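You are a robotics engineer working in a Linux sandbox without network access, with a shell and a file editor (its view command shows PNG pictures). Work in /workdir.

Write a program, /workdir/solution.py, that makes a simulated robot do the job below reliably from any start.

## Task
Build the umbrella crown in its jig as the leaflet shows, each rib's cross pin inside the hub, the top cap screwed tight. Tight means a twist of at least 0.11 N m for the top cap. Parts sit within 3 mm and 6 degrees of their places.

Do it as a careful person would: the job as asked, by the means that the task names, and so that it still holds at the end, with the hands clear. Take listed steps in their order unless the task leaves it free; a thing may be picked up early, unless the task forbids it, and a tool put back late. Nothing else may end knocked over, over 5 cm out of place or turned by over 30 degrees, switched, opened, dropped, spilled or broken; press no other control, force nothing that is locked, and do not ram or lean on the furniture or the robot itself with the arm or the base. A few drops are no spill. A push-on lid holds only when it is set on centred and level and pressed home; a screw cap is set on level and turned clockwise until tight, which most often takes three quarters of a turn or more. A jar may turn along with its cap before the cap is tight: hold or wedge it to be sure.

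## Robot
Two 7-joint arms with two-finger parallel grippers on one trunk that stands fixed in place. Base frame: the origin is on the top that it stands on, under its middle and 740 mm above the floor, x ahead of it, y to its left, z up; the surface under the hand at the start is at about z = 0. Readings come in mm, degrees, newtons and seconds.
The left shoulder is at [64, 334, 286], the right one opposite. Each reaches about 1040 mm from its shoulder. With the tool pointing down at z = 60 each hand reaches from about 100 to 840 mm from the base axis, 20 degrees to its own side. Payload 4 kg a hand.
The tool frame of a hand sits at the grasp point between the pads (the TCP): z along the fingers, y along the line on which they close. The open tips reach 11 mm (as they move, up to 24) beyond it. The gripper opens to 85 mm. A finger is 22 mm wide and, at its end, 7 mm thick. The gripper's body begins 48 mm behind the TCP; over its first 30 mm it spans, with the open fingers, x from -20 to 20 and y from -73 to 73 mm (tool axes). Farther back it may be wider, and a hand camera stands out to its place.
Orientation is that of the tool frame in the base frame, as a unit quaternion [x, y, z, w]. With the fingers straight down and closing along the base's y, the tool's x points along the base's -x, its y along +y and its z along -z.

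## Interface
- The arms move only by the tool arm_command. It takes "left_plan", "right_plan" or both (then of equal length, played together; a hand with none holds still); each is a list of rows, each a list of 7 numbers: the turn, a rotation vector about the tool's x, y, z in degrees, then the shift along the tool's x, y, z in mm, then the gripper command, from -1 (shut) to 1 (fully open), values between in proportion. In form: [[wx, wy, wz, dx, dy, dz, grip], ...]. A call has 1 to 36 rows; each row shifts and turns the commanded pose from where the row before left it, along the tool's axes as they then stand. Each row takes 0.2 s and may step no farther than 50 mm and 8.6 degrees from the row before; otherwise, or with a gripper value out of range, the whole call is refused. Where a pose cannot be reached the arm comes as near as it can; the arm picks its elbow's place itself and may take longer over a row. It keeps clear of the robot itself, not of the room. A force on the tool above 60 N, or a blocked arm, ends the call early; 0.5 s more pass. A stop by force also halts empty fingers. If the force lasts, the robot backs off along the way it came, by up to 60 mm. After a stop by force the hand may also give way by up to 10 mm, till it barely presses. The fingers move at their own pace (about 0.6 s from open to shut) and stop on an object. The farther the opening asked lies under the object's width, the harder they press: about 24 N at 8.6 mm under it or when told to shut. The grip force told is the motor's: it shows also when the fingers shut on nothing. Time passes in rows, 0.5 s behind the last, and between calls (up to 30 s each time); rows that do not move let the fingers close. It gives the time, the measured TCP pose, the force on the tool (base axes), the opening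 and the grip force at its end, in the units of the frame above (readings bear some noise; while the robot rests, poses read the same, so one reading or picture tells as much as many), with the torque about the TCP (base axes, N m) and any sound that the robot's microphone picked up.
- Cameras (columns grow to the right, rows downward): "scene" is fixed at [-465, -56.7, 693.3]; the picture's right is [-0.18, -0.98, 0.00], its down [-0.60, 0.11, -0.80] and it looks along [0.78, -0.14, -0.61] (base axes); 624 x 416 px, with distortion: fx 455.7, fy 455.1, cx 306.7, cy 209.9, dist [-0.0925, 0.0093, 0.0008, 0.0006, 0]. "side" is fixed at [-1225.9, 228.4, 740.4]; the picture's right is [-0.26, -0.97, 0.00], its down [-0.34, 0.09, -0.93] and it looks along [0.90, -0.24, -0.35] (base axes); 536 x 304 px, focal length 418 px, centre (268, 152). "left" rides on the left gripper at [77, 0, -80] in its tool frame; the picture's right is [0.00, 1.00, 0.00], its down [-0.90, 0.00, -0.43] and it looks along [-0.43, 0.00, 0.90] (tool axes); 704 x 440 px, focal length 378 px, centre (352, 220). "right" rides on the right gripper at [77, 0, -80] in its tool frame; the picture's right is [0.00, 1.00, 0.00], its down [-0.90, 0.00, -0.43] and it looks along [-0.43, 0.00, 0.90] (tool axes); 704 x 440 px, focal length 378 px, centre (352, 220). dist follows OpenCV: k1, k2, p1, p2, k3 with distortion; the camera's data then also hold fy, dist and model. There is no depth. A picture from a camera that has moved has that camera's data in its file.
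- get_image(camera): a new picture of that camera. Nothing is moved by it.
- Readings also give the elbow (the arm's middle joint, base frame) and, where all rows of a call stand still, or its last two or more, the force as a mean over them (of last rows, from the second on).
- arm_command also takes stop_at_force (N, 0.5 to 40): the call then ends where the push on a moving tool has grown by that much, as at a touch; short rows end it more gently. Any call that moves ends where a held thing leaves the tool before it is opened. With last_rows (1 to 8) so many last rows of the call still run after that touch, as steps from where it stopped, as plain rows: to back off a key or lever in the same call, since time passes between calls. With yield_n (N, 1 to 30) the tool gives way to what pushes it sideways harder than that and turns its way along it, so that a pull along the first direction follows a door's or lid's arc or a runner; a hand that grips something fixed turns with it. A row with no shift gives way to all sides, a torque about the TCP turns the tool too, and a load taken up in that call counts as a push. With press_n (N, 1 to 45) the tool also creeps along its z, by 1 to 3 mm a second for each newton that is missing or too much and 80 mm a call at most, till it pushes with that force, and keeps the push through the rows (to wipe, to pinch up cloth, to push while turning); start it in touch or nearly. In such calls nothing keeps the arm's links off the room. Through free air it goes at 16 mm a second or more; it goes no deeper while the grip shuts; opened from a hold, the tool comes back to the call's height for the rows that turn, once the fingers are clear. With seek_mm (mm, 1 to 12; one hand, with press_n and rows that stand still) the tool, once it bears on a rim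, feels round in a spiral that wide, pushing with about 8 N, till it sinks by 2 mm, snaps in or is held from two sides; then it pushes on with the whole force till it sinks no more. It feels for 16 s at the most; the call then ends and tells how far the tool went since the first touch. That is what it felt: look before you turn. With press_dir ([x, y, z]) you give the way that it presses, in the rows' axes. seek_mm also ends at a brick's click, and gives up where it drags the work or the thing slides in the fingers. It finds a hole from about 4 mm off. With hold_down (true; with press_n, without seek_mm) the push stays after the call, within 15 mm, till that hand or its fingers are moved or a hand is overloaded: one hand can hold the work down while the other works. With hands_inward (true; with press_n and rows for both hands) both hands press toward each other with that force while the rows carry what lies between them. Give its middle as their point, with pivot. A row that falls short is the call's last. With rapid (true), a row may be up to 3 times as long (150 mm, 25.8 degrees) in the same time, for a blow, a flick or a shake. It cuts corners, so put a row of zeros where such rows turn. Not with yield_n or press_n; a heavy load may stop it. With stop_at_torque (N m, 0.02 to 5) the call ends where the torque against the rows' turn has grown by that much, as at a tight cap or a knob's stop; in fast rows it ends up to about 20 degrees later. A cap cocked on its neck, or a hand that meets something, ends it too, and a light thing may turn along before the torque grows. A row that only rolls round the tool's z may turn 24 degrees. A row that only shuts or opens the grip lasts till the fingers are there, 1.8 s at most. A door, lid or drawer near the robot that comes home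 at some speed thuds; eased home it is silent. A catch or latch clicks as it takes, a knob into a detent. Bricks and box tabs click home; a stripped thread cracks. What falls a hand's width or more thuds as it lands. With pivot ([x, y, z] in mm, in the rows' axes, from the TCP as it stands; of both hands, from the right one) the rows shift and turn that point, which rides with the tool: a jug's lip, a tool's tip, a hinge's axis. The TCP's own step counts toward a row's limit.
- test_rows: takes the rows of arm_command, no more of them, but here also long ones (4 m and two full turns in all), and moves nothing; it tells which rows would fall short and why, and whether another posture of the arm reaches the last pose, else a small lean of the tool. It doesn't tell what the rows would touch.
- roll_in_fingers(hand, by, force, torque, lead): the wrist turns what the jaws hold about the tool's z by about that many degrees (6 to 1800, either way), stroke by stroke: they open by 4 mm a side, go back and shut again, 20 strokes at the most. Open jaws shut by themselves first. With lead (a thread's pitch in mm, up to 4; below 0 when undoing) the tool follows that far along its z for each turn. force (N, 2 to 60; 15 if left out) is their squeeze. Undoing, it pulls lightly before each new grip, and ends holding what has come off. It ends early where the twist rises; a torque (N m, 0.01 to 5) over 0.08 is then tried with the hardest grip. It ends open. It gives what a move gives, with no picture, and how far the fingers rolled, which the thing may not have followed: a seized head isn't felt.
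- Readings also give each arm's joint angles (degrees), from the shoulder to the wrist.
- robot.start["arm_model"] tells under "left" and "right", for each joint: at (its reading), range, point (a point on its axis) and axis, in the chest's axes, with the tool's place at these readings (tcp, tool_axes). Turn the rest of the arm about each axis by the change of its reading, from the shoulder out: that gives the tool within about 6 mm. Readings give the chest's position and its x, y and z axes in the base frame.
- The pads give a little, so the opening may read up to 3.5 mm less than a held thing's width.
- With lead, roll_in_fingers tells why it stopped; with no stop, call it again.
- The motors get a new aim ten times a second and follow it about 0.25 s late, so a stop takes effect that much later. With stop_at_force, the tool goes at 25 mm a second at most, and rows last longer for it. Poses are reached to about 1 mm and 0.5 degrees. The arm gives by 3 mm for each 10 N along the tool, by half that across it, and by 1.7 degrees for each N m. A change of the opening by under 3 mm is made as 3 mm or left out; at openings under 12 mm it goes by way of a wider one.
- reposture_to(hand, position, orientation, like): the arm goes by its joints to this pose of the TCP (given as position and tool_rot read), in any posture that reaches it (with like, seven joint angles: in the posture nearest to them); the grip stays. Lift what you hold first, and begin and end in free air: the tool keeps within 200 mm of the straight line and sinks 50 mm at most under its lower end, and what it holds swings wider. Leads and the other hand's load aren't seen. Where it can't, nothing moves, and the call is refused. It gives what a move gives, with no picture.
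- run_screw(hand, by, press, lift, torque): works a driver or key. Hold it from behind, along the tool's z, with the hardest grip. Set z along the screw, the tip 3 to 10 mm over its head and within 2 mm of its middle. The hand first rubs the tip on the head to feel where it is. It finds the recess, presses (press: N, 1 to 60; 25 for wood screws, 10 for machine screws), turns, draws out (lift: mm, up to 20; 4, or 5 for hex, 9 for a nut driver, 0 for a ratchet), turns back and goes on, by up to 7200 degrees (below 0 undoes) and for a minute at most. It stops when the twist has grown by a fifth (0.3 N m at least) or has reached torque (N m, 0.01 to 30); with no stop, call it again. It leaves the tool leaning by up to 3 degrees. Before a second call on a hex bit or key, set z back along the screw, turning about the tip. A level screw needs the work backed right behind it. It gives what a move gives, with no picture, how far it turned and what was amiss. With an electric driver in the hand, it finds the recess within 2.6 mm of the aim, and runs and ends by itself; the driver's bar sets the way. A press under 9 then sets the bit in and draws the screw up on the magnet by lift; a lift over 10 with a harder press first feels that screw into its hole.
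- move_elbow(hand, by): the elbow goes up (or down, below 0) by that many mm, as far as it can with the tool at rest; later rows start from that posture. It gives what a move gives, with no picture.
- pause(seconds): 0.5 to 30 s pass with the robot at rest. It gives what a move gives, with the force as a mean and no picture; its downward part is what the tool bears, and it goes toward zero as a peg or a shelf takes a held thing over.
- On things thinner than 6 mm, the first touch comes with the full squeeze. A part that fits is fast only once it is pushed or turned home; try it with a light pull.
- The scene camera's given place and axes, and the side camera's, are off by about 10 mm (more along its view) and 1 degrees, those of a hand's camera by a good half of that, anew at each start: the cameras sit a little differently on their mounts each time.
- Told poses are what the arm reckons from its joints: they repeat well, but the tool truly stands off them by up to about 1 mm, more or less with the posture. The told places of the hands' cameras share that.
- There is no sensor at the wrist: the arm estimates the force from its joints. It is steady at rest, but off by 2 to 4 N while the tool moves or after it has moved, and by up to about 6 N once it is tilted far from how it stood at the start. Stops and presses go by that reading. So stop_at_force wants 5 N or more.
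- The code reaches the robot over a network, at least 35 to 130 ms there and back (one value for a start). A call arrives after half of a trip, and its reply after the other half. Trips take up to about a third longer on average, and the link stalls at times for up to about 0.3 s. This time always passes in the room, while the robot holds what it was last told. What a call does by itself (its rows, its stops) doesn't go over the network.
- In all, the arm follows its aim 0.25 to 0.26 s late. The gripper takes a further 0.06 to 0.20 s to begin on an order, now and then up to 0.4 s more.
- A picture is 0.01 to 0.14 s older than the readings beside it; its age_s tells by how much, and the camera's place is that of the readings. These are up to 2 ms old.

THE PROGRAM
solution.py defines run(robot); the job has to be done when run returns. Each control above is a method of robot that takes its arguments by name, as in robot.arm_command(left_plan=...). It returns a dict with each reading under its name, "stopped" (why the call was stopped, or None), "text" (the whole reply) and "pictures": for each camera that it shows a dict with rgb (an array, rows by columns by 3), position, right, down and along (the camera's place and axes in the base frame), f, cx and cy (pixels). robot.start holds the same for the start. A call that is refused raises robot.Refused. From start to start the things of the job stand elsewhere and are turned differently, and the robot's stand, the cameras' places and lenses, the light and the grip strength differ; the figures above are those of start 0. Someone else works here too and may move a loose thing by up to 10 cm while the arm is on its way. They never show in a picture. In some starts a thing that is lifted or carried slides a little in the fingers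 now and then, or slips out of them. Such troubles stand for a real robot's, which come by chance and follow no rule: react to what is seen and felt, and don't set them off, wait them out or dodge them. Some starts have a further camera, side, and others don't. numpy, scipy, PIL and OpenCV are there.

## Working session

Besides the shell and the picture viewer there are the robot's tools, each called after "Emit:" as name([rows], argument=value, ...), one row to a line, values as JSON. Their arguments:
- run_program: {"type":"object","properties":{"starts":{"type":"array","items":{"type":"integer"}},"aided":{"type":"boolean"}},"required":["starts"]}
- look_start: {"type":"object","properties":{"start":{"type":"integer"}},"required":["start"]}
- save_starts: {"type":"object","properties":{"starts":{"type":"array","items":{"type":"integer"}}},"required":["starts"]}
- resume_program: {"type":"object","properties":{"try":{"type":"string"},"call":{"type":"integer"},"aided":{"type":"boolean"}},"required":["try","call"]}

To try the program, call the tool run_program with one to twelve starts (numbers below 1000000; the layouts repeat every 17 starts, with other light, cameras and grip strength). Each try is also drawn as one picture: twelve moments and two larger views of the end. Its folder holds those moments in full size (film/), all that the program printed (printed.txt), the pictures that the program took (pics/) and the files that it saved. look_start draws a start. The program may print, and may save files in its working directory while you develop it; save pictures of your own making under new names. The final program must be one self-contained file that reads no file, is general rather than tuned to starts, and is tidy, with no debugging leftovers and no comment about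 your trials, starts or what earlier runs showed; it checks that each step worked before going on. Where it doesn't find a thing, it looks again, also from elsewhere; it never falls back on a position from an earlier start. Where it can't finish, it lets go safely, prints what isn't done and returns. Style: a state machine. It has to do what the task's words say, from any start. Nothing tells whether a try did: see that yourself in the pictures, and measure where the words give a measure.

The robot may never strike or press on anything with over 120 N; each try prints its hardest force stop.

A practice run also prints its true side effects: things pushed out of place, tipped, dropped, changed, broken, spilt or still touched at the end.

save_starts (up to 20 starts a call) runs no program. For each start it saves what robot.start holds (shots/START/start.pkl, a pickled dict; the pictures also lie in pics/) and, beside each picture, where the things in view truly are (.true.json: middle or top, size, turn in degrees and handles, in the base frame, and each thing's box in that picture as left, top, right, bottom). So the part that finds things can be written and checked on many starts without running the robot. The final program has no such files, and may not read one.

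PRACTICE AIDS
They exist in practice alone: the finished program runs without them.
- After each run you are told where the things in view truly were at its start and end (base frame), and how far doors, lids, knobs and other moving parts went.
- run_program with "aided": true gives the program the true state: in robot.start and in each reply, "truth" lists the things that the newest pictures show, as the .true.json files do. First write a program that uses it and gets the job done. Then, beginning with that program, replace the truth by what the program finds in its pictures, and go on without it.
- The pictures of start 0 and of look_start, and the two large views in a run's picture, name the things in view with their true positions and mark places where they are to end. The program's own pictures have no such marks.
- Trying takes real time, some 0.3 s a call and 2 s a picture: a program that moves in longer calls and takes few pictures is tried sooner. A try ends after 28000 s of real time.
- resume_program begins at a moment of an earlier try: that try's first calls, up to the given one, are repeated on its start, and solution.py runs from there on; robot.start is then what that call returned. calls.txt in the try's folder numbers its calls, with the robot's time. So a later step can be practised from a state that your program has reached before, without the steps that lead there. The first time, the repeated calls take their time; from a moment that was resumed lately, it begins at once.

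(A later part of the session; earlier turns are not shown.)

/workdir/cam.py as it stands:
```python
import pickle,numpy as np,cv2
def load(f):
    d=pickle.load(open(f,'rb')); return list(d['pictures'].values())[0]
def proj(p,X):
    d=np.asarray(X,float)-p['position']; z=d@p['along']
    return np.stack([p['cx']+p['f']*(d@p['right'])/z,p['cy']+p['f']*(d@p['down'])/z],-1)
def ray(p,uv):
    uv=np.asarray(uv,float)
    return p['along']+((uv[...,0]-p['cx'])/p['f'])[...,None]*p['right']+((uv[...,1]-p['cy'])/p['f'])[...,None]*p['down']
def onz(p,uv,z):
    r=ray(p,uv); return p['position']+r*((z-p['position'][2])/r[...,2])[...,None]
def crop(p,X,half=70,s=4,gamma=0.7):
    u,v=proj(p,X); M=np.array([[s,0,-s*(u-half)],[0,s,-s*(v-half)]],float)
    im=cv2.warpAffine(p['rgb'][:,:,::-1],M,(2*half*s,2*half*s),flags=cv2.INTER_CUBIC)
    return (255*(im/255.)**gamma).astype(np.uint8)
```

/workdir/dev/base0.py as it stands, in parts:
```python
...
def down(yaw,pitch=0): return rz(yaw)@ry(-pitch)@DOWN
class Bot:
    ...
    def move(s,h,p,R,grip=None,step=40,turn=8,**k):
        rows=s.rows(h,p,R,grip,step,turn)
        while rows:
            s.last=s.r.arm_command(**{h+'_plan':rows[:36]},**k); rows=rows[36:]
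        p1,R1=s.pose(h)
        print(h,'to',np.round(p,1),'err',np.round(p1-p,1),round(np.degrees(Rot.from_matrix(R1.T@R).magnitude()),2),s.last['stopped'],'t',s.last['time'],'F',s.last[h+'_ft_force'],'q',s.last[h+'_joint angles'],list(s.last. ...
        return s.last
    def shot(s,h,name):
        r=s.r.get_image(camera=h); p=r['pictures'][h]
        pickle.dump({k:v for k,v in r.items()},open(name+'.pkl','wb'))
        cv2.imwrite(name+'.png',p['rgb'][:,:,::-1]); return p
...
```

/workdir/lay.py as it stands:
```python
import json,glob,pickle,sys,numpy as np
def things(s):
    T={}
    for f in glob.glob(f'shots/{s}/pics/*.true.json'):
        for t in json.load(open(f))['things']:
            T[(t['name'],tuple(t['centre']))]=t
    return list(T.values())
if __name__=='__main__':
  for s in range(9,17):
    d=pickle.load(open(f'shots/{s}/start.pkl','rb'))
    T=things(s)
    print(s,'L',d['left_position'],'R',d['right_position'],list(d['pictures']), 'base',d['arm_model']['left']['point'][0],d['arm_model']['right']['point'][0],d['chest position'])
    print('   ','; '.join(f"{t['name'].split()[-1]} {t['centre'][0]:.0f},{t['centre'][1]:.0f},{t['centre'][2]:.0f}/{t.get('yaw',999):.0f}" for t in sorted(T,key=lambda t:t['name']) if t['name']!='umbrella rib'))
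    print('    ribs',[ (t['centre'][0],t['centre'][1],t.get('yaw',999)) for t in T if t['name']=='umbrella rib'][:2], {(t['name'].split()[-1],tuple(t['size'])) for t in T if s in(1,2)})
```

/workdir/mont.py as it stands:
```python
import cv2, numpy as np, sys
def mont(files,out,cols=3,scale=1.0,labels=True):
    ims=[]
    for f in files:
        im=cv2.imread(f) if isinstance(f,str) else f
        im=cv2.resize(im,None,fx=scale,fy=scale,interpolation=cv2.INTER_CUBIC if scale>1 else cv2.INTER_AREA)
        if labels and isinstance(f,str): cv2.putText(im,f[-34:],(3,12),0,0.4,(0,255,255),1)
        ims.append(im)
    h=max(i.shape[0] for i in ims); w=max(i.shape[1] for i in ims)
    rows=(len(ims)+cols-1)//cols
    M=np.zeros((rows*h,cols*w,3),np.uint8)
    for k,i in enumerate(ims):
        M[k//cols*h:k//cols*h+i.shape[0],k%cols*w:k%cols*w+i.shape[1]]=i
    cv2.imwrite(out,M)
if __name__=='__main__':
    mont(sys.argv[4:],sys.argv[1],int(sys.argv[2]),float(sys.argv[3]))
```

View /workdir/v/b.png

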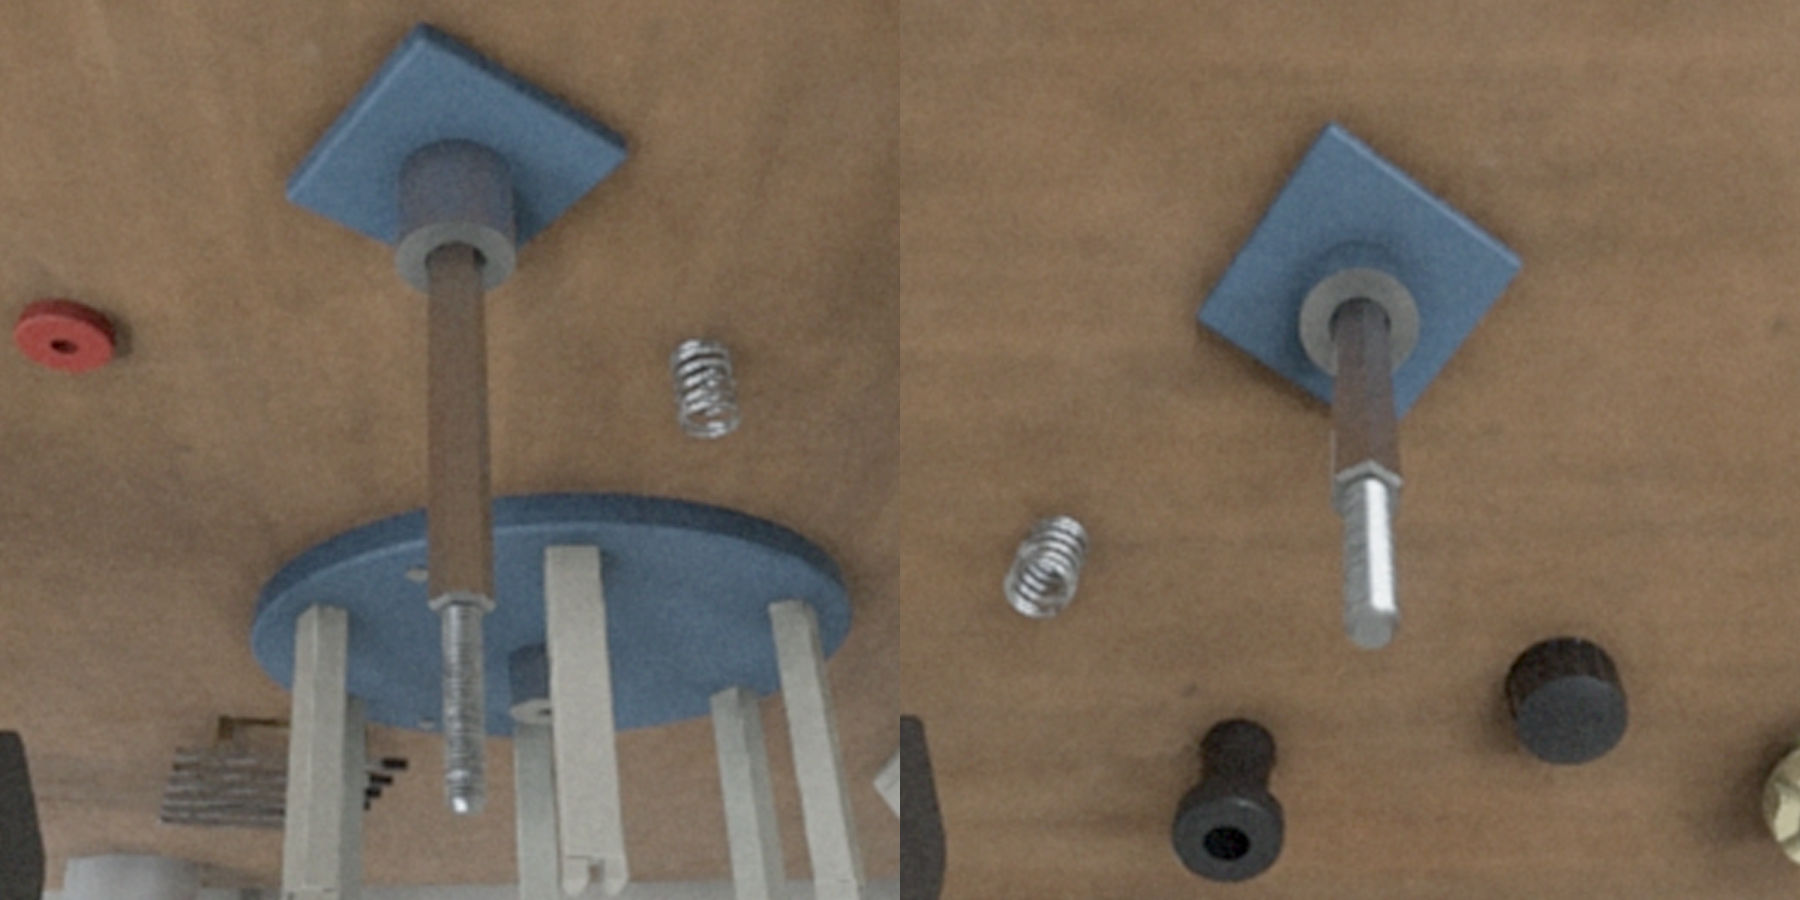

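Emit:
save_starts(starts=[17,18,19,20,21,22,23,24,25,26,27,28,29,30,31,32,33])

```text
shots/17: start.pkl, pics/000_scene.true.json, pics/000_right.true.json, pics/000_left.true.json, pics/000_side.true.json
shots/18: start.pkl, pics/000_scene.true.json, pics/000_right.true.json, pics/000_left.true.json, pics/000_side.true.json
shots/19: start.pkl, pics/000_scene.true.json, pics/000_right.true.json, pics/000_left.true.json, pics/000_side.true.json
shots/20: start.pkl, pics/000_scene.true.json, pics/000_right.true.json, pics/000_left.true.json, pics/000_side.true.json
shots/21: start.pkl, pics/000_scene.true.json, pics/000_right.true.json, pics/000_left.true.json, pics/000_side.true.json
shots/22: start.pkl, pics/000_scene.true.json, pics/000_right.true.json, pics/000_left.true.json, pics/000_side.true.json
shots/23: start.pkl, pics/000_scene.true.json, pics/000_right.true.json, pics/000_left.true.json, pics/000_side.true.json
shots/24: start.pkl, pics/000_scene.true.json, pics/000_right.true.json, pics/000_left.true.json, pics/000_side.true.json
shots/25: start.pkl, pics/000_scene.true.json, pics/000_right.true.json, pics/000_left.true.json, pics/000_side.true.json
shots/26: start.pkl, pics/000_scene.true.json, pics/000_right.true.json, pics/000_left.true.json, pics/000_side.true.json
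shots/27: start.pkl, pics/000_scene.true.json, pics/000_right.true.json, pics/000_left.true.json, pics/000_side.true.json
shots/28: start.pkl, pics/000_scene.true.json, pics/000_right.true.json, pics/000_left.true.json, pics/000_side.true.json
shots/29: start.pkl, pics/000_scene.true.json, pics/000_right.true.json, pics/000_left.true.json, pics/000_side.true.json
shots/30: start.pkl, pics/000_scene.true.json, pics/000_right.true.json, pics/000_left.true.json, pics/000_side.true.json
shots/31: start.pkl, pics/000_scene.true.json, pics/000_right.true.json, pics/000_left.true.json, pics/000_side.true.json
shots/32: start.pkl, pics/000_scene.true.json, pics/000_right.true.json, pics/000_left.true.json, pics/000_side.true.json
shots/33: start.pkl, pics/000_scene.true.json, pics/000_right.true.json, pics/000_left.true.json, pics/000_side.true.json
```

```bash
cd /workdir; python3 - <<'E'
import pickle,numpy as np
from scipy.spatial.transform import Rotation as Rot
from lay import things
for s in range(34):
    d=pickle.load(open(f'shots/{s}/start.pkl','rb'))
    o=[]
    for h in('left','right'):
        p=d['pictures'][h]; R=Rot.from_quat(d[h+'_tool_rot']).as_matrix()
        o.append(f"{np.round(R.T@(p['position']-d[h+'_position']),1)} {np.round(R.T@p['along'],3)} f{p['f']} {p['rgb'].shape[:2]} {p.get('dist','')}")
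    T={t['name']:t for t in things(s)}
    print(s,*o,len(d['pictures']),T['crown leaflet']['centre'][:2],T['crown leaflet']['yaw'],T['rib rest']['centre'][:2])
E
```

```text
0 [ 77.8   0.3 -79.6] [-0.43   0.002  0.903] f377.5 (440, 704)  [ 76.8  -0.4 -79.1] [-0.43   0.001  0.903] f377.5 (440, 704)  4 [564.0, -73.0] -49.0 [397.0, -381.0]
1 [ 76.9  -0.8 -79.9] [-0.43   0.     0.903] f377.5 (440, 704)  [ 76.4   0.1 -79. ] [-0.43   0.     0.903] f377.5 (440, 704)  4 [549.0, 91.0] -89.0 [240.0, -123.0]
2 [ 77.7   0.4 -79.6] [-0.43  -0.     0.903] f377.5 (440, 704)  [ 77.   -0.7 -79. ] [-0.431 -0.001  0.902] f377.5 (440, 704)  4 [602.0, -37.0] -44.0 [439.0, -405.0]
3 [ 76.8   0.7 -79.5] [-0.43  -0.     0.903] f377.5 (440, 704)  [ 78.4   0.3 -78.6] [-0.429  0.     0.903] f377.5 (440, 704)  4 [522.0, 239.0] -91.0 [334.0, -106.0]
4 [ 76.4   0.4 -79.2] [-0.432  0.     0.902] f377.5 (440, 704)  [ 77.3   0.3 -78.9] [-0.432  0.001  0.902] f377.5 (440, 704)  4 [567.0, 28.0] -88.0 [271.0, -180.0]Traceback (most recent call last):
  File "<stdin>", line 11, in <module>
KeyError: 'rib rest'
```

```bash
cd /workdir; python3 - <<'E'
import pickle,numpy as np,json,glob
from scipy.spatial.transform import Rotation as Rot
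from lay import things
for s in range(34):
    d=pickle.load(open(f'shots/{s}/start.pkl','rb'))
    T={t['name']:t for t in things(s)}
    print(s,{(d['pictures'][h]['f'],d['pictures'][h]['rgb'].shape[:2],'dist' in d['pictures'][h]) for h in('left','right')},len(d['pictures']),T['crown leaflet']['centre'][:2],T['crown leaflet']['yaw'],T.get('slotted hub',{}).get('centre'),d['left_position'],end=' | ' if s%2==0 else '\n') if s<3 or s>16 and s<22 else None
print()
print({(pickle.load(open(f'shots/{s}/start.pkl','rb'))['pictures'][h]['f']) for s in range(34) for h in('left','right')})
for f in sorted(glob.glob('runs/003_start3/leaf*.pkl')):
    d=pickle.load(open(f,'rb')); print(d['text'][:300]) if 'leaf0' in f else None
    p=d['pictures']['left']; print(p['position'],p['along'],p['right'],p['age_s'])
E
grep -o 'left to.*t ' runs/003_start3/printed.txt
```

```text
0 {(377.5, (440, 704), False)} 4 [564.0, -73.0] -49.0 [198.0, -73.0, 10.0] [457.2, -50.7, 389.5] | 1 {(377.5, (440, 704), False)} 4 [549.0, 91.0] -89.0 [114.0, 7.0, 10.0] [449.3, 439.9, 375.6]
2 {(377.5, (440, 704), False)} 4 [602.0, -37.0] -44.0 [190.0, -227.0, 10.0] [456.1, -58.7, 395.5] | 17 {(377.5, (440, 704), False)} 4 [564.0, -73.0] -49.0 [198.0, -73.0, 10.0] [536.5, -86.9, 310.8]
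18 {(377.5, (440, 704), False)} 4 [549.0, 91.0] -89.0 [114.0, 7.0, 10.0] [460.7, 425.7, 367.9] | 19 {(377.5, (440, 704), False)} 4 [602.0, -37.0] -44.0 [190.0, -227.0, 10.0] [542.2, -40.4, 321.9]
20 {(377.5, (440, 704), False)} 4 [522.0, 239.0] -91.0 [140.0, 45.0, 10.0] [507.5, 387.1, 302.3] | 21 {(377.5, (440, 704), False)} 4 [567.0, 28.0] -88.0 [178.0, 180.0, 10.0] [338.4, 311.3, 371.1]

{377.5}
taken
[379.1 339.4 289.5] [ 8.245e-01 -1.000e-04 -5.659e-01] [0.0013 1.     0.0018] 0.05
[378.3 139.4 290.6] [ 0.8243  0.0022 -0.5662] [3.0e-04 1.0e+00 4.4e-03] 0.048
[342.3 141.  218.4] [ 8.209e-01 -6.000e-04 -5.710e-01] [-0.0011  1.     -0.0027] 0.028
[342.8 338.5 217.7] [ 0.8249 -0.0043 -0.5653] [ 2.0e-04  1.0e+00 -7.4e-03] 0.047
[339.2 339.4 185.2] [ 0.6504  0.0094 -0.7596] [5.000e-04 9.999e-01 1.290e-02] 0.05
[340.9 139.4 187.7] [ 6.455e-01  3.000e-04 -7.638e-01] [-0.0062  1.     -0.0049] 0.039
left to [485.  339.  259.2] err [ 0.5 -0.6 -0.4] 0.12 None t 
left to [485.  139.  259.2] err [-0.5 -0.8  0.7] 0.26 None t 
left to [448.8 139.  187.7] err [-0.1  1.3 -0.5] 0.26 None t 
left to [448.8 339.  187.7] err [ 0.6 -1.3 -0.2] 0.59 None t 
left to [434.3 339.  128.8] err [-0.2  0.3 -0.6] 0.75 None t 
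left to [434.3 139.  128.8] err [ 1.3 -0.3  1.4] 0.51 None t 
```

```bash
cd /workdir; cat >> dev/base0.py <<'E'
def _shot(s,h,name):
    r=s.r.get_image(camera=h); p=r['pictures'][h]
    s.last=s.r.pause(seconds=0.5)
    pickle.dump(dict(pictures={h:p},hand=h,read={k:v for k,v in s.last.items() if k not in('pictures','truth')}),open(name+'.pkl','wb'))
    return p
Bot.shot=_shot
import builtins
_log=open('log.txt','w')
def print(*a,**k):
    builtins.print(*a,**k,file=_log); _log.flush()
E
cat dev/base0.py - > solution.py <<'E'
def run(robot):
    b=Bot(robot)
    J=np.array([329,152,0.])
    h='right'
    r=robot.test_rows(right_plan=[[0,0,0,100,0,100,1],[0,0,90,0,0,0,1],[0,0,0,0,0,900,1]]); print(r)
    r=robot.test_rows(right_plan=[[0,0,0,100,0,100,1]]); print(r)
    r=robot.test_rows(right_plan=[[0,0,0,330,100,200,1]]); print(r)
    r=robot.test_rows(right_plan=[[0,0,200,0,0,0,1]]); print(r)
    r=robot.test_rows(right_plan=[[0,0,-200,0,0,0,1]]); print(r)
    i=0
    b.move(h,J+[0,0,250],down(0))
    for yaw,off in [(0,[0,0,250]),(0,[0,0,170]),(0,[-40,40,170]),(0,[-40,-40,170]),(0,[0,0,135]),(60,[0,0,170]),(120,[0,0,170]),(180,[0,0,170]),(180,[0,0,135]),(90,[0,0,135]),(0,[0,0,170])]:
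        b.move(h,J+off,down(yaw)); b.shot(h,f'R{i:02d}'); i+=1
    b.move(h,[330,-150,300],down(0))
    h='left'; i=0
    b.move(h,J+[0,0,300],down(0))
    for yaw,off in [(0,[0,0,250]),(0,[0,0,170]),(0,[-40,40,170]),(0,[-40,-40,170]),(0,[0,0,135]),(-60,[0,0,170]),(-120,[0,0,170]),(-180,[0,0,170]),(-180,[0,0,135]),(-90,[0,0,135]),(0,[0,0,170])]:
        b.move(h,J+off,down(yaw)); b.shot(h,f'L{i:02d}'); i+=1
    for g in (0.5,0,-0.3,-0.6,-0.8,-1):
        b.last=robot.arm_command(left_plan=[[0,0,0,0,0,0,g]]); print(g,b.last['left_finger_gap'],b.last['left_finger_force'],b.last['left_position'],b.last['time'])
        b.shot(h,f'G{i:02d}'); i+=1
    for k in range(6):
        b.last=robot.arm_command(left_plan=[[0,0,0,0.3,0,0,-1]]); print(b.last['left_position'],b.last['left_tool_rot'],b.last['time'])
    for k in range(4):
        b.last=robot.arm_command(left_plan=[[0,0,0,0,0,0,-1]]); print(b.last['left_position'],b.last['left_tool_rot'],b.last['time'])
E
```

```text
(no output)
```

Emit:
run_program(starts=[6])

```text
start 6: the program ran to its end; ended at 95 s after 102 calls; force stops 0; side effects: none; picture: runs/006_start6/film.png
truly, at the start (base frame, mm): umbrella shaft middle [293.0, 408.0, 65.0], turned -125.0 degrees; black runner middle [413.0, 378.0, 16.0], turned -159.0 degrees; buffer spring middle [354.0, 339.0, 10.0], turned 27.0 degrees; slotted hub middle [418.0, 524.0, 10.0], turned -55.0 degrees; brass lock plate middle [524.0, 450.0, 5.0], turned -114.0 degrees; red washer middle [203.0, 354.0, 3.0], turned -109.0 degrees; umbrella rib middle [218.0, 20.0, 15.0], turned -14.0 degrees; umbrella rib middle [210.0, -9.0, 15.0], turned -16.0 degrees; umbrella rib middle [202.0, -38.0, 15.0], turned -15.0 degrees; umbrella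 rib middle [194.0, -67.0, 15.0], turned -14.0 degrees; umbrella rib middle [186.0, -96.0, 15.0], turned -15.0 degrees; umbrella rib middle [178.0, -125.0, 15.0], turned -16.0 degrees; top cap middle [394.0, 457.0, 9.0], turned -12.0 degrees; crown leaflet middle [612.0, 135.0, 133.0], turned -85.0 degrees; shaft stand middle [293.0, 408.0, 13.0], turned -125.0 degrees; rib rest middle [194.0, -51.0, 6.0], turned -105.0 degrees
truly, at the end (base frame, mm): umbrella shaft middle [293.0, 408.0, 65.0], turned -125.0 degrees; black runner middle [413.0, 378.0, 16.0], turned -159.0 degrees; buffer spring middle [354.0, 339.0, 10.0], turned 27.0 degrees; slotted hub middle [418.0, 524.0, 10.0], turned -55.0 degrees; brass lock plate middle [524.0, 450.0, 5.0], turned -114.0 degrees; red washer middle [203.0, 354.0, 3.0], turned -109.0 degrees; umbrella rib middle [218.0, 20.0, 15.0], turned -14.0 degrees; umbrella rib middle [210.0, -9.0, 15.0], turned -16.0 degrees; umbrella rib middle [202.0, -38.0, 15.0], turned -15.0 degrees; umbrella rib middle [194.0, -67.0, 15.0], turned -14.0 degrees; umbrella rib middle [186.0, -96.0, 15.0], turned -15.0 degrees; umbrella rib middle [178.0, -125.0, 15.0], turned -16.0 degrees; top cap middle [394.0, 457.0, 9.0], turned -12.0 degrees; crown leaflet middle [612.0, 135.0, 133.0], turned -85.0 degrees; rib rest middle [194.0, -51.0, 6.0], turned -105.0 degrees; shaft stand middle [293.0, 408.0, 13.0], turned -125.0 degrees
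```

```bash
cd /workdir; R=$(ls -d runs/*start6 | tail -1); echo $R; cut -c1-400 $R/log.txt; python3 - <<E
import pickle,glob,numpy as np
from scipy.spatial.transform import Rotation as Rot
for f in sorted(glob.glob('$R/[LR]*.pkl')):
    d=pickle.load(open(f,'rb')); h=d['hand']; p=d['pictures'][h]; r=d['read']
    R=Rot.from_quat(r[h+'_tool_rot']).as_matrix()
    print(f[-7:],np.round(R.T@(p['position']-r[h+'_position']),1),np.round(R.T@p['along'],4),np.round(R.T@p['right'],4))
E
```

```text
runs/006_start6
{'stopped': None, 'text': 'right hand would fall short: row 3 (row 3: joint 2 at its end (1 is at the shoulder); short by 70.0 mm and 0.0 degrees; no clear posture reaches the last pose from here)', 'right hand would fall short': 'row 3 (row 3: joint 2 at its end (1 is at the shoulder); short by 70.0 mm and 0.0 degrees; no clear posture reaches the last pose from here)', 'pictures': {}}
{'stopped': None, 'text': 'every row is in reach', 'every row is in reach': '', 'pictures': {}}
{'stopped': None, 'text': 'every row is in reach', 'every row is in reach': '', 'pictures': {}}
{'stopped': None, 'text': 'every row is in reach', 'every row is in reach': '', 'pictures': {}}
{'stopped': None, 'text': 'right hand would fall short: row 1 (row 1: joint 6, 7 at its end (1 is at the shoulder); short by 1.0 mm and 108.0 degrees; another posture of the arm reaches the last pose)', 'right hand would fall short': 'row 1 (row 1: joint 6, 7 at its end (1 is at the shoulder); short by 1.0 mm and 108.0 degrees; another posture of the arm reaches the last pose)', 'pictures': {}}
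right to [329. 152. 250.] err [0.4 0.2 0.2] 0.28 None t 2.3 F [0.2, -1.7, -0.2] q [61.7, 35.7, 1.8, 66.8, -0.9, 77.6, 120.1] []
right to [329. 152. 250.] err [0.  0.2 0.2] 0.38 None t 3.1 F [0.3, -1.6, -1.1] q [61.7, 35.5, 1.8, 67.0, -1.0, 77.4, 119.7] []
right to [329. 152. 170.] err [ 0.1 -0.3 -0.5] 0.43 None t 5.6 F [1.9, -0.6, 1.7] q [60.6, 39.4, 0.3, 75.5, -0.6, 65.3, 120.0] []
right to [289. 192. 170.] err [ 0.   0.4 -0.2] 0.41 None t 7.9 F [-1.0, -0.4, 0.6] q [67.1, 41.8, 1.6, 70.6, -1.1, 67.8, 114.2] []
right to [289. 112. 170.] err [0.  0.2 0.2] 0.54 None t 10.4 F [0.4, 1.1, 1.3] q [62.6, 32.5, 0.1, 88.3, 0.1, 58.9, 117.7] []
right to [329. 152. 135.] err [-0.1  0.7 -0.5] 0.41 None t 12.8 F [1.8, -0.7, 0.5] q [61.5, 41.7, 1.7, 78.0, -1.6, 60.4, 120.3] []
right to [329. 152. 170.] err [ 0.1  0.2 -0.4] 0.61 None t 16.3 F [1.4, -0.2, -0.3] q [52.3, 40.5, -15.7, 75.2, 11.5, 65.8, 171.3] []
right to [329. 152. 170.] err [ 0.1 -0.7 -0.1] 16.35 None t 20.2 F [-0.6, -1.5, -0.2] q [33.6, 85.0, -117.2, 74.3, 92.5, 117.5, 175.2] []
right to [329. 152. 170.] err [-1.1 -1.5 -0.1] 75.78 None t 22.3 F [-0.5, -1.3, 0.2] q [33.6, 84.9, -117.1, 74.5, 92.4, 117.5, 175.4] []
right to [329. 152. 135.] err [-2.5 -1.2 34.7] 75.78 None t 24.4 F [-0.7, -2.6, -0.7] q [33.7, 84.9, -117.1, 74.7, 92.3, 117.4, 175.2] []
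right to [329. 152. 135.] err [ 0.4 -0.1  0.1] 0.4 None t 26.7 F [0.9, -0.5, 2.5] q [31.2, 84.1, -108.4, 76.7, 88.5, 109.5, 161.1] []
right to [329. 152. 170.] err [ 0.3  0.  -0.5] 0.43 None t 31.1 F [-2.2, -1.2, -0.5] q [29.0, 70.5, -92.5, 74.3, 71.9, 97.2, 74.9] []
right to [ 330 -150  300] err [ -4.   64.  -25.8] 1.23 stopped in row 9 (right hand): the arm was blocked (forearm on something outside); the commanded pose is now the measured one t 34.7 F [1.6, -1.1, -0.3] q [-7.5, 55.8, -109.9, 101.5, 52.5, 98.9, 77.7] []
left to [329. 152. 300.] err [-0.4  0.2  0. ] 0.26 None t 39.4 F [-1.4, 0.8, 0.5] q [100.1, 39.2, 112.8, 106.4, -35.6, 90.7, -162.3] []
left to [329. 152. 250.] err [-0.2  0.4 -0.3] 0.16 None t 40.4 F [-1.0, 1.0, 0.1] q [97.5, 41.9, 108.2, 113.1, -39.6, 84.4, -159.0] []
left to [329. 152. 170.] err [ 0.2 -0.1 -0.3] 0.26 None t 43.0 F [-0.6, 1.8, 1.4] q [92.3, 47.0, 98.7, 122.1, -48.5, 74.5, -152.9] []
left to [289. 192. 170.] err [-0.5 -1.   0. ] 0.36 None t 45.2 F [1.2, -1.1, -0.6] q [97.4, 42.6, 105.8, 130.9, -44.1, 70.0, -148.1] []
left to [289. 112. 170.] err [-0.2  0.1  0.4] 0.11 None t 47.7 F [-1.2, 1.5, 1.7] q [102.9, 49.3, 101.9, 123.1, -49.5, 77.0, -160.2] []
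left to [329. 152. 135.] err [ 0.7  0.4 -0.2] 0.23 None t 50.0 F [-0.1, -0.2, 2.1] q [89.6, 49.6, 93.9, 125.4, -53.8, 70.6, -149.1] []
left to [329. 152. 170.] err [0.2 0.  0.2] 0.36 None t 53.6 F [-0.6, 1.1, -0.4] q [92.2, 33.8, 86.0, 122.0, -39.0, 61.9, -105.8] []
left to [329. 152. 170.] err [ 0.6 -0.1  0.4] 0.15 None t 57.1 F [-0.9, -0.8, 1.3] q [85.9, 22.7, 69.2, 121.9, -26.9, 53.0, -61.1] []
left to [329. 152. 170.] err [-0.2 -0.2  0.5] 0.26 None t 60.6 F [1.1, -0.1, -0.1] q [75.4, 16.8, 52.2, 121.8, -17.5, 49.1, -12.5] []
left to [329. 152. 135.] err [0.2 0.3 0. ] 0.2 None t 62.8 F [-1.1, 0.6, 1.4] q [70.7, 21.4, 48.2, 124.8, -23.3, 43.2, -7.0] []
left to [329. 152. 135.] err [ 0.3 -0.1 -0.2] 0.52 None t 67.1 F [0.3, 0.0, 0.5] q [85.9, 31.9, 74.0, 125.4, -40.0, 52.1, -77.8] []
left to [329. 152. 170.] err [-0.4  0.1 -0.4] 0.53 None t 71.4 F [0.8, 0.3, -0.6] q [92.1, 48.8, 100.4, 122.2, -49.6, 76.5, -151.4] []
0.5 64.4 0.0 [328.6, 152.1, 169.4] 73.9
0 42.4 0.2 [328.5, 152.2, 169.3] 76.2
-0.3 30.4 0.0 [328.6, 152.2, 169.3] 78.8
-0.6 17.2 0.0 [328.5, 152.2, 169.2] 81.0
-0.8 8.4 0.0 [328.5, 152.2, 170.1] 83.3
-1 0.0 21.0 [328.5, 152.3, 170.0] 85.7
[328.5, 152.3, 170.0] [-0.002, 1.0, -0.002, -0.003] 87.8
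[328.5, 152.3, 170.0] [-0.002, 1.0, -0.002, -0.003] 88.6
[328.5, 152.3, 170.0] [-0.002, 1.0, -0.002, -0.003] 89.4
[328.5, 152.3, 170.0] [-0.002, 1.0, -0.002, -0.003] 90.2
[327.0, 152.2, 170.2] [-0.002, 1.0, -0.002, -0.003] 91.1
[327.0, 152.2, 170.1] [-0.002, 1.0, -0.002, -0.003] 91.9
[327.0, 152.2, 170.1] [-0.002, 1.0, -0.002, -0.003] 92.7
[327.0, 152.2, 170.1] [-0.002, 1.0, -0.002, -0.003] 93.6
[327.0, 152.2, 170.1] [-0.002, 1.0, -0.002, -0.003] 94.4
[327.0, 152.2, 170.1] [-0.002, 1.0, -0.002, -0.003] 95.2
L00.pkl [ 76.6   0.6 -79.4] [-4.308e-01  5.000e-04  9.025e-01] [2.e-03 1.e+00 5.e-04]
L01.pkl [ 76.9   0.7 -79.3] [-0.4301  0.0012  0.9027] [ 2.e-03  1.e+00 -4.e-04]
L02.pkl [ 77.2   1.2 -79.5] [-0.4318 -0.0021  0.9019] [-5.0e-04  1.0e+00  2.1e-03]
L03.pkl [ 76.5   0.4 -79.4] [-0.4313  0.0026  0.9021] [ 9.0e-04  1.0e+00 -2.5e-03]
L04.pkl [ 76.4   1.1 -79.3] [-4.289e-01 -8.000e-04  9.033e-01] [7.0e-04 1.0e+00 1.2e-03]
L05.pkl [ 77.3   0.7 -79.9] [-0.4304 -0.001   0.9027] [-2.0e-04  1.0e+00  1.1e-03]
L06.pkl [ 78.    0.2 -79.3] [-4.318e-01  6.000e-04  9.020e-01] [-5.000e-04  9.999e-01 -1.000e-03]
L07.pkl [ 77.4  -0.7 -79.7] [-4.306e-01 -7.000e-04  9.026e-01] [1.e-04 1.e+00 9.e-04]
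L08.pkl [ 77.3  -0.7 -79.2] [-4.309e-01 -6.000e-04  9.024e-01] [0.0014 1.     0.0015]
L09.pkl [ 77.6  -0.1 -79.5] [-0.4293  0.0018  0.9031] [ 3.8e-03  1.0e+00 -2.0e-04]
L10.pkl [ 76.8   0.6 -79.5] [-0.4305  0.0017  0.9025] [ 1.9e-03  1.0e+00 -9.0e-04]
R00.pkl [ 77.4  -0.2 -79.4] [-0.4304  0.0018  0.9027] [ 0.0016  1.     -0.0012]
R01.pkl [ 77.3  -0.3 -78.7] [-0.4303 -0.0016  0.9027] [1.0e-04 1.0e+00 1.8e-03]
R02.pkl [ 78.1   0.3 -78.7] [-4.317e-01 -4.000e-04  9.020e-01] [0.002  1.     0.0013]
R03.pkl [ 77.3  -0.7 -79.4] [-0.4308  0.003   0.9025] [ 9.0e-04  1.0e+00 -2.9e-03]
R04.pkl [ 77.4  -0.2 -78.7] [-0.4301 -0.0027  0.9028] [9.0e-04 1.0e+00 3.5e-03]
R05.pkl [ 77.4   0.3 -79. ] [-4.311e-01  9.000e-04  9.023e-01] [2.800e-03 9.999e-01 2.000e-04]
R06.pkl [ 77.2  -0.1 -79.1] [-4.308e-01 -2.000e-04  9.024e-01] [1.2e-03 1.0e+00 7.0e-04]
R07.pkl [ 77.    0.3 -79.2] [-4.305e-01 -7.000e-04  9.026e-01] [5.0000e-04 1.0001e+00 9.0000e-04]
R08.pkl [ 76.6   0.5 -79.2] [-4.307e-01 -3.000e-04  9.025e-01] [8.e-04 1.e+00 8.e-04]
R09.pkl [ 77.    0.6 -79.3] [-0.4305 -0.0021  0.9027] [-0.0014  1.      0.0017]
R10.pkl [ 77.3   0.3 -79.5] [-4.297e-01 -8.000e-04  9.030e-01] [-1.4e-03  1.0e+00  3.0e-04]
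```

```bash
cd /workdir; R=runs/006_start6; python3 mont.py v/a.png 3 0.9 $R/pics/*_left.png; ls $R/pics | grep left.png | tr '\n' ' '; python3 - <<'E'
from cam import *
from mont import mont
R='runs/006_start6/'
mont([load(R+f+'.pkl')['rgb'][:,:,::-1] for f in ['L00','L01','L04','L06','L08','L09','G12','G14','G16']],'v/a.png',3,0.9)
E
```

```text
000_left.png 049_left.png 052_left.png 056_left.png 059_left.png 062_left.png 066_left.png 070_left.png 073_left.png 077_left.png 080_left.png 084_left.png 088_left.png 091_left.png 094_left.png 098_left.png 101_left.png 105_left.png 
```

View /workdir/v/a.png

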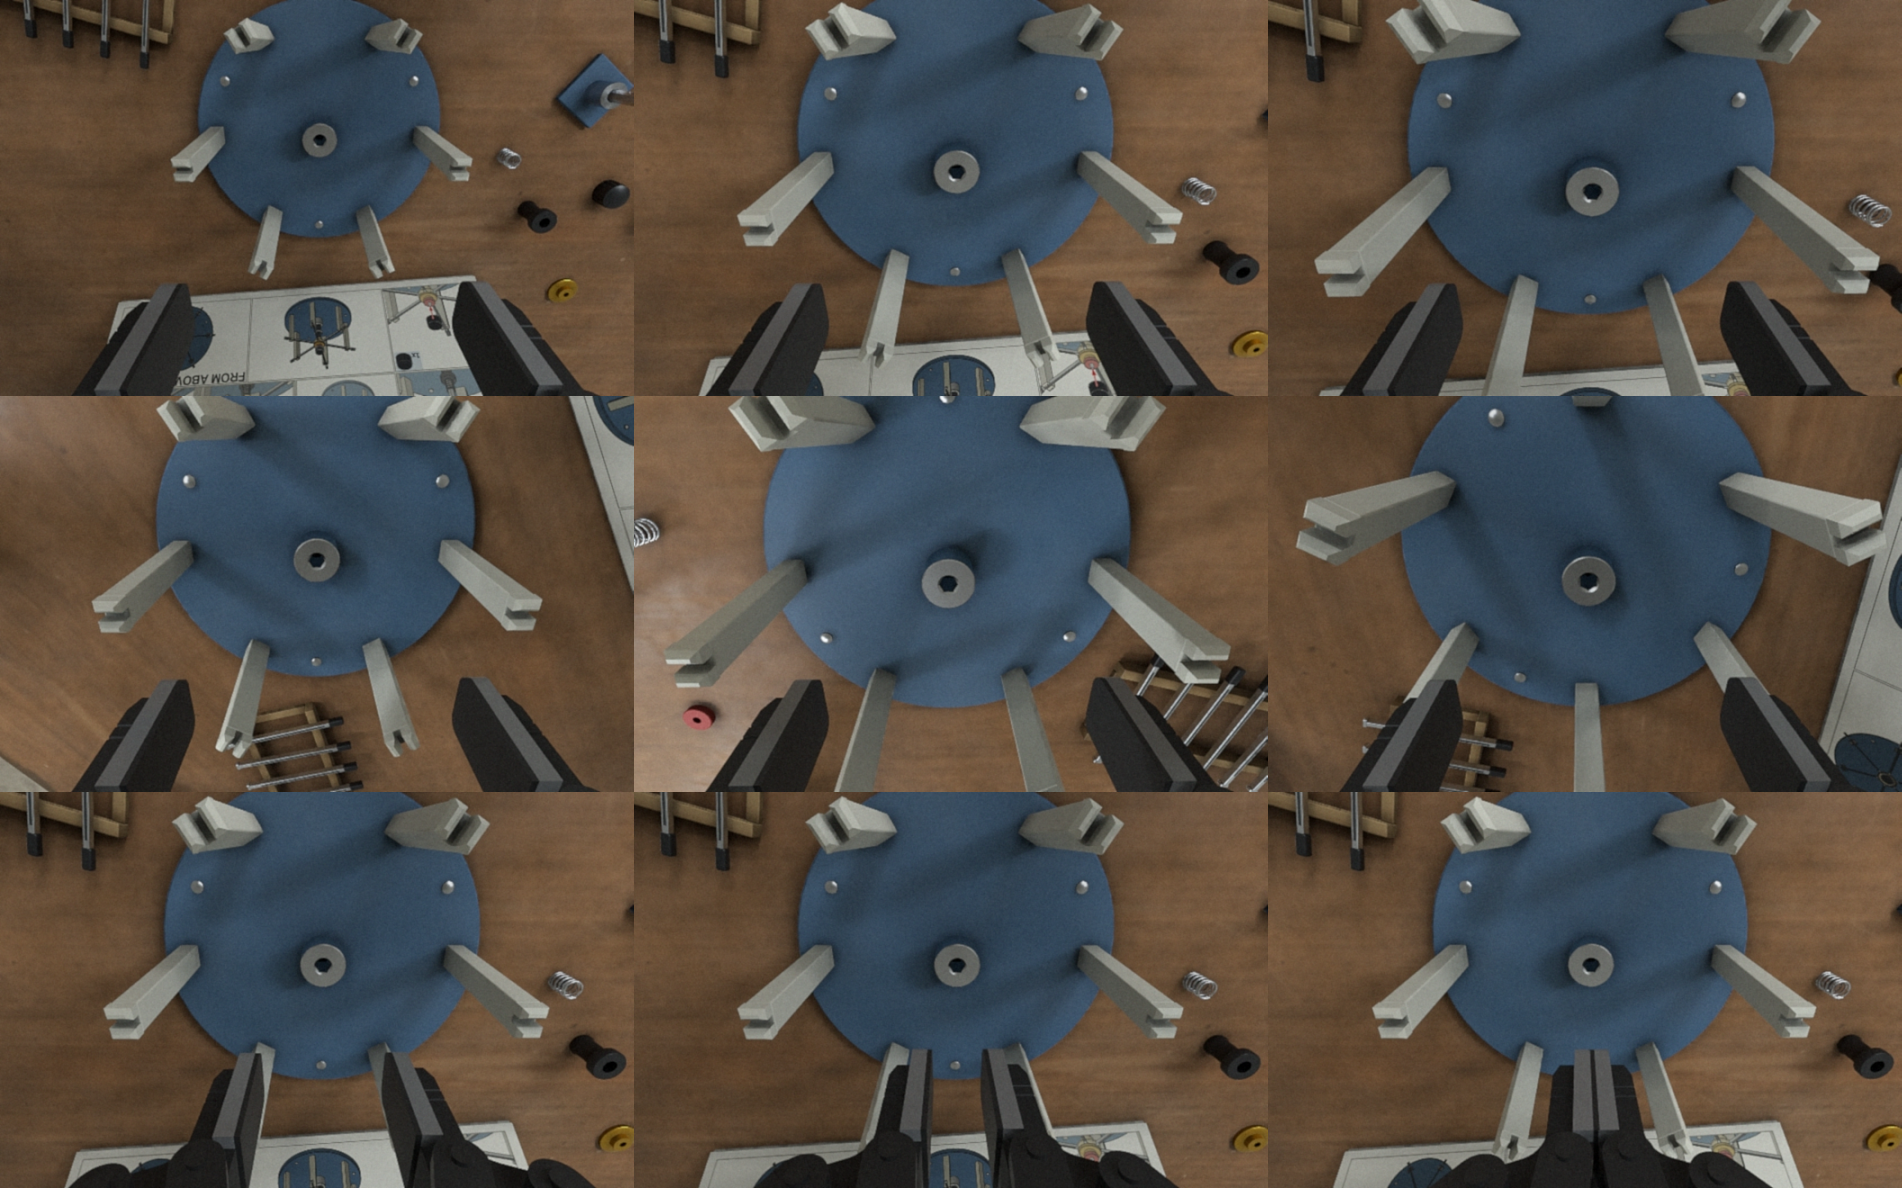

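```bash
cd /workdir; python3 - <<'E'
from cam import *
from mont import mont
R='runs/006_start6/'
def cr(f,u,v,half=55,s=5):
    im=load(R+f+'.pkl')['rgb'][:,:,::-1]
    M=np.array([[s,0,-s*(u-half)],[0,s,-s*(v-half)]],float)
    return cv2.warpAffine(im,M,(2*half*s,2*half*s),flags=cv2.INTER_CUBIC)
mont([cr('L09',80,150),cr('L09',640,145),cr('L08',150,40),cr('L04',80,300),cr('L04',360,212,35,8),cr('R04',360,205,35,8)],'v/a.png',3)
E
```

```text
(no output)
```

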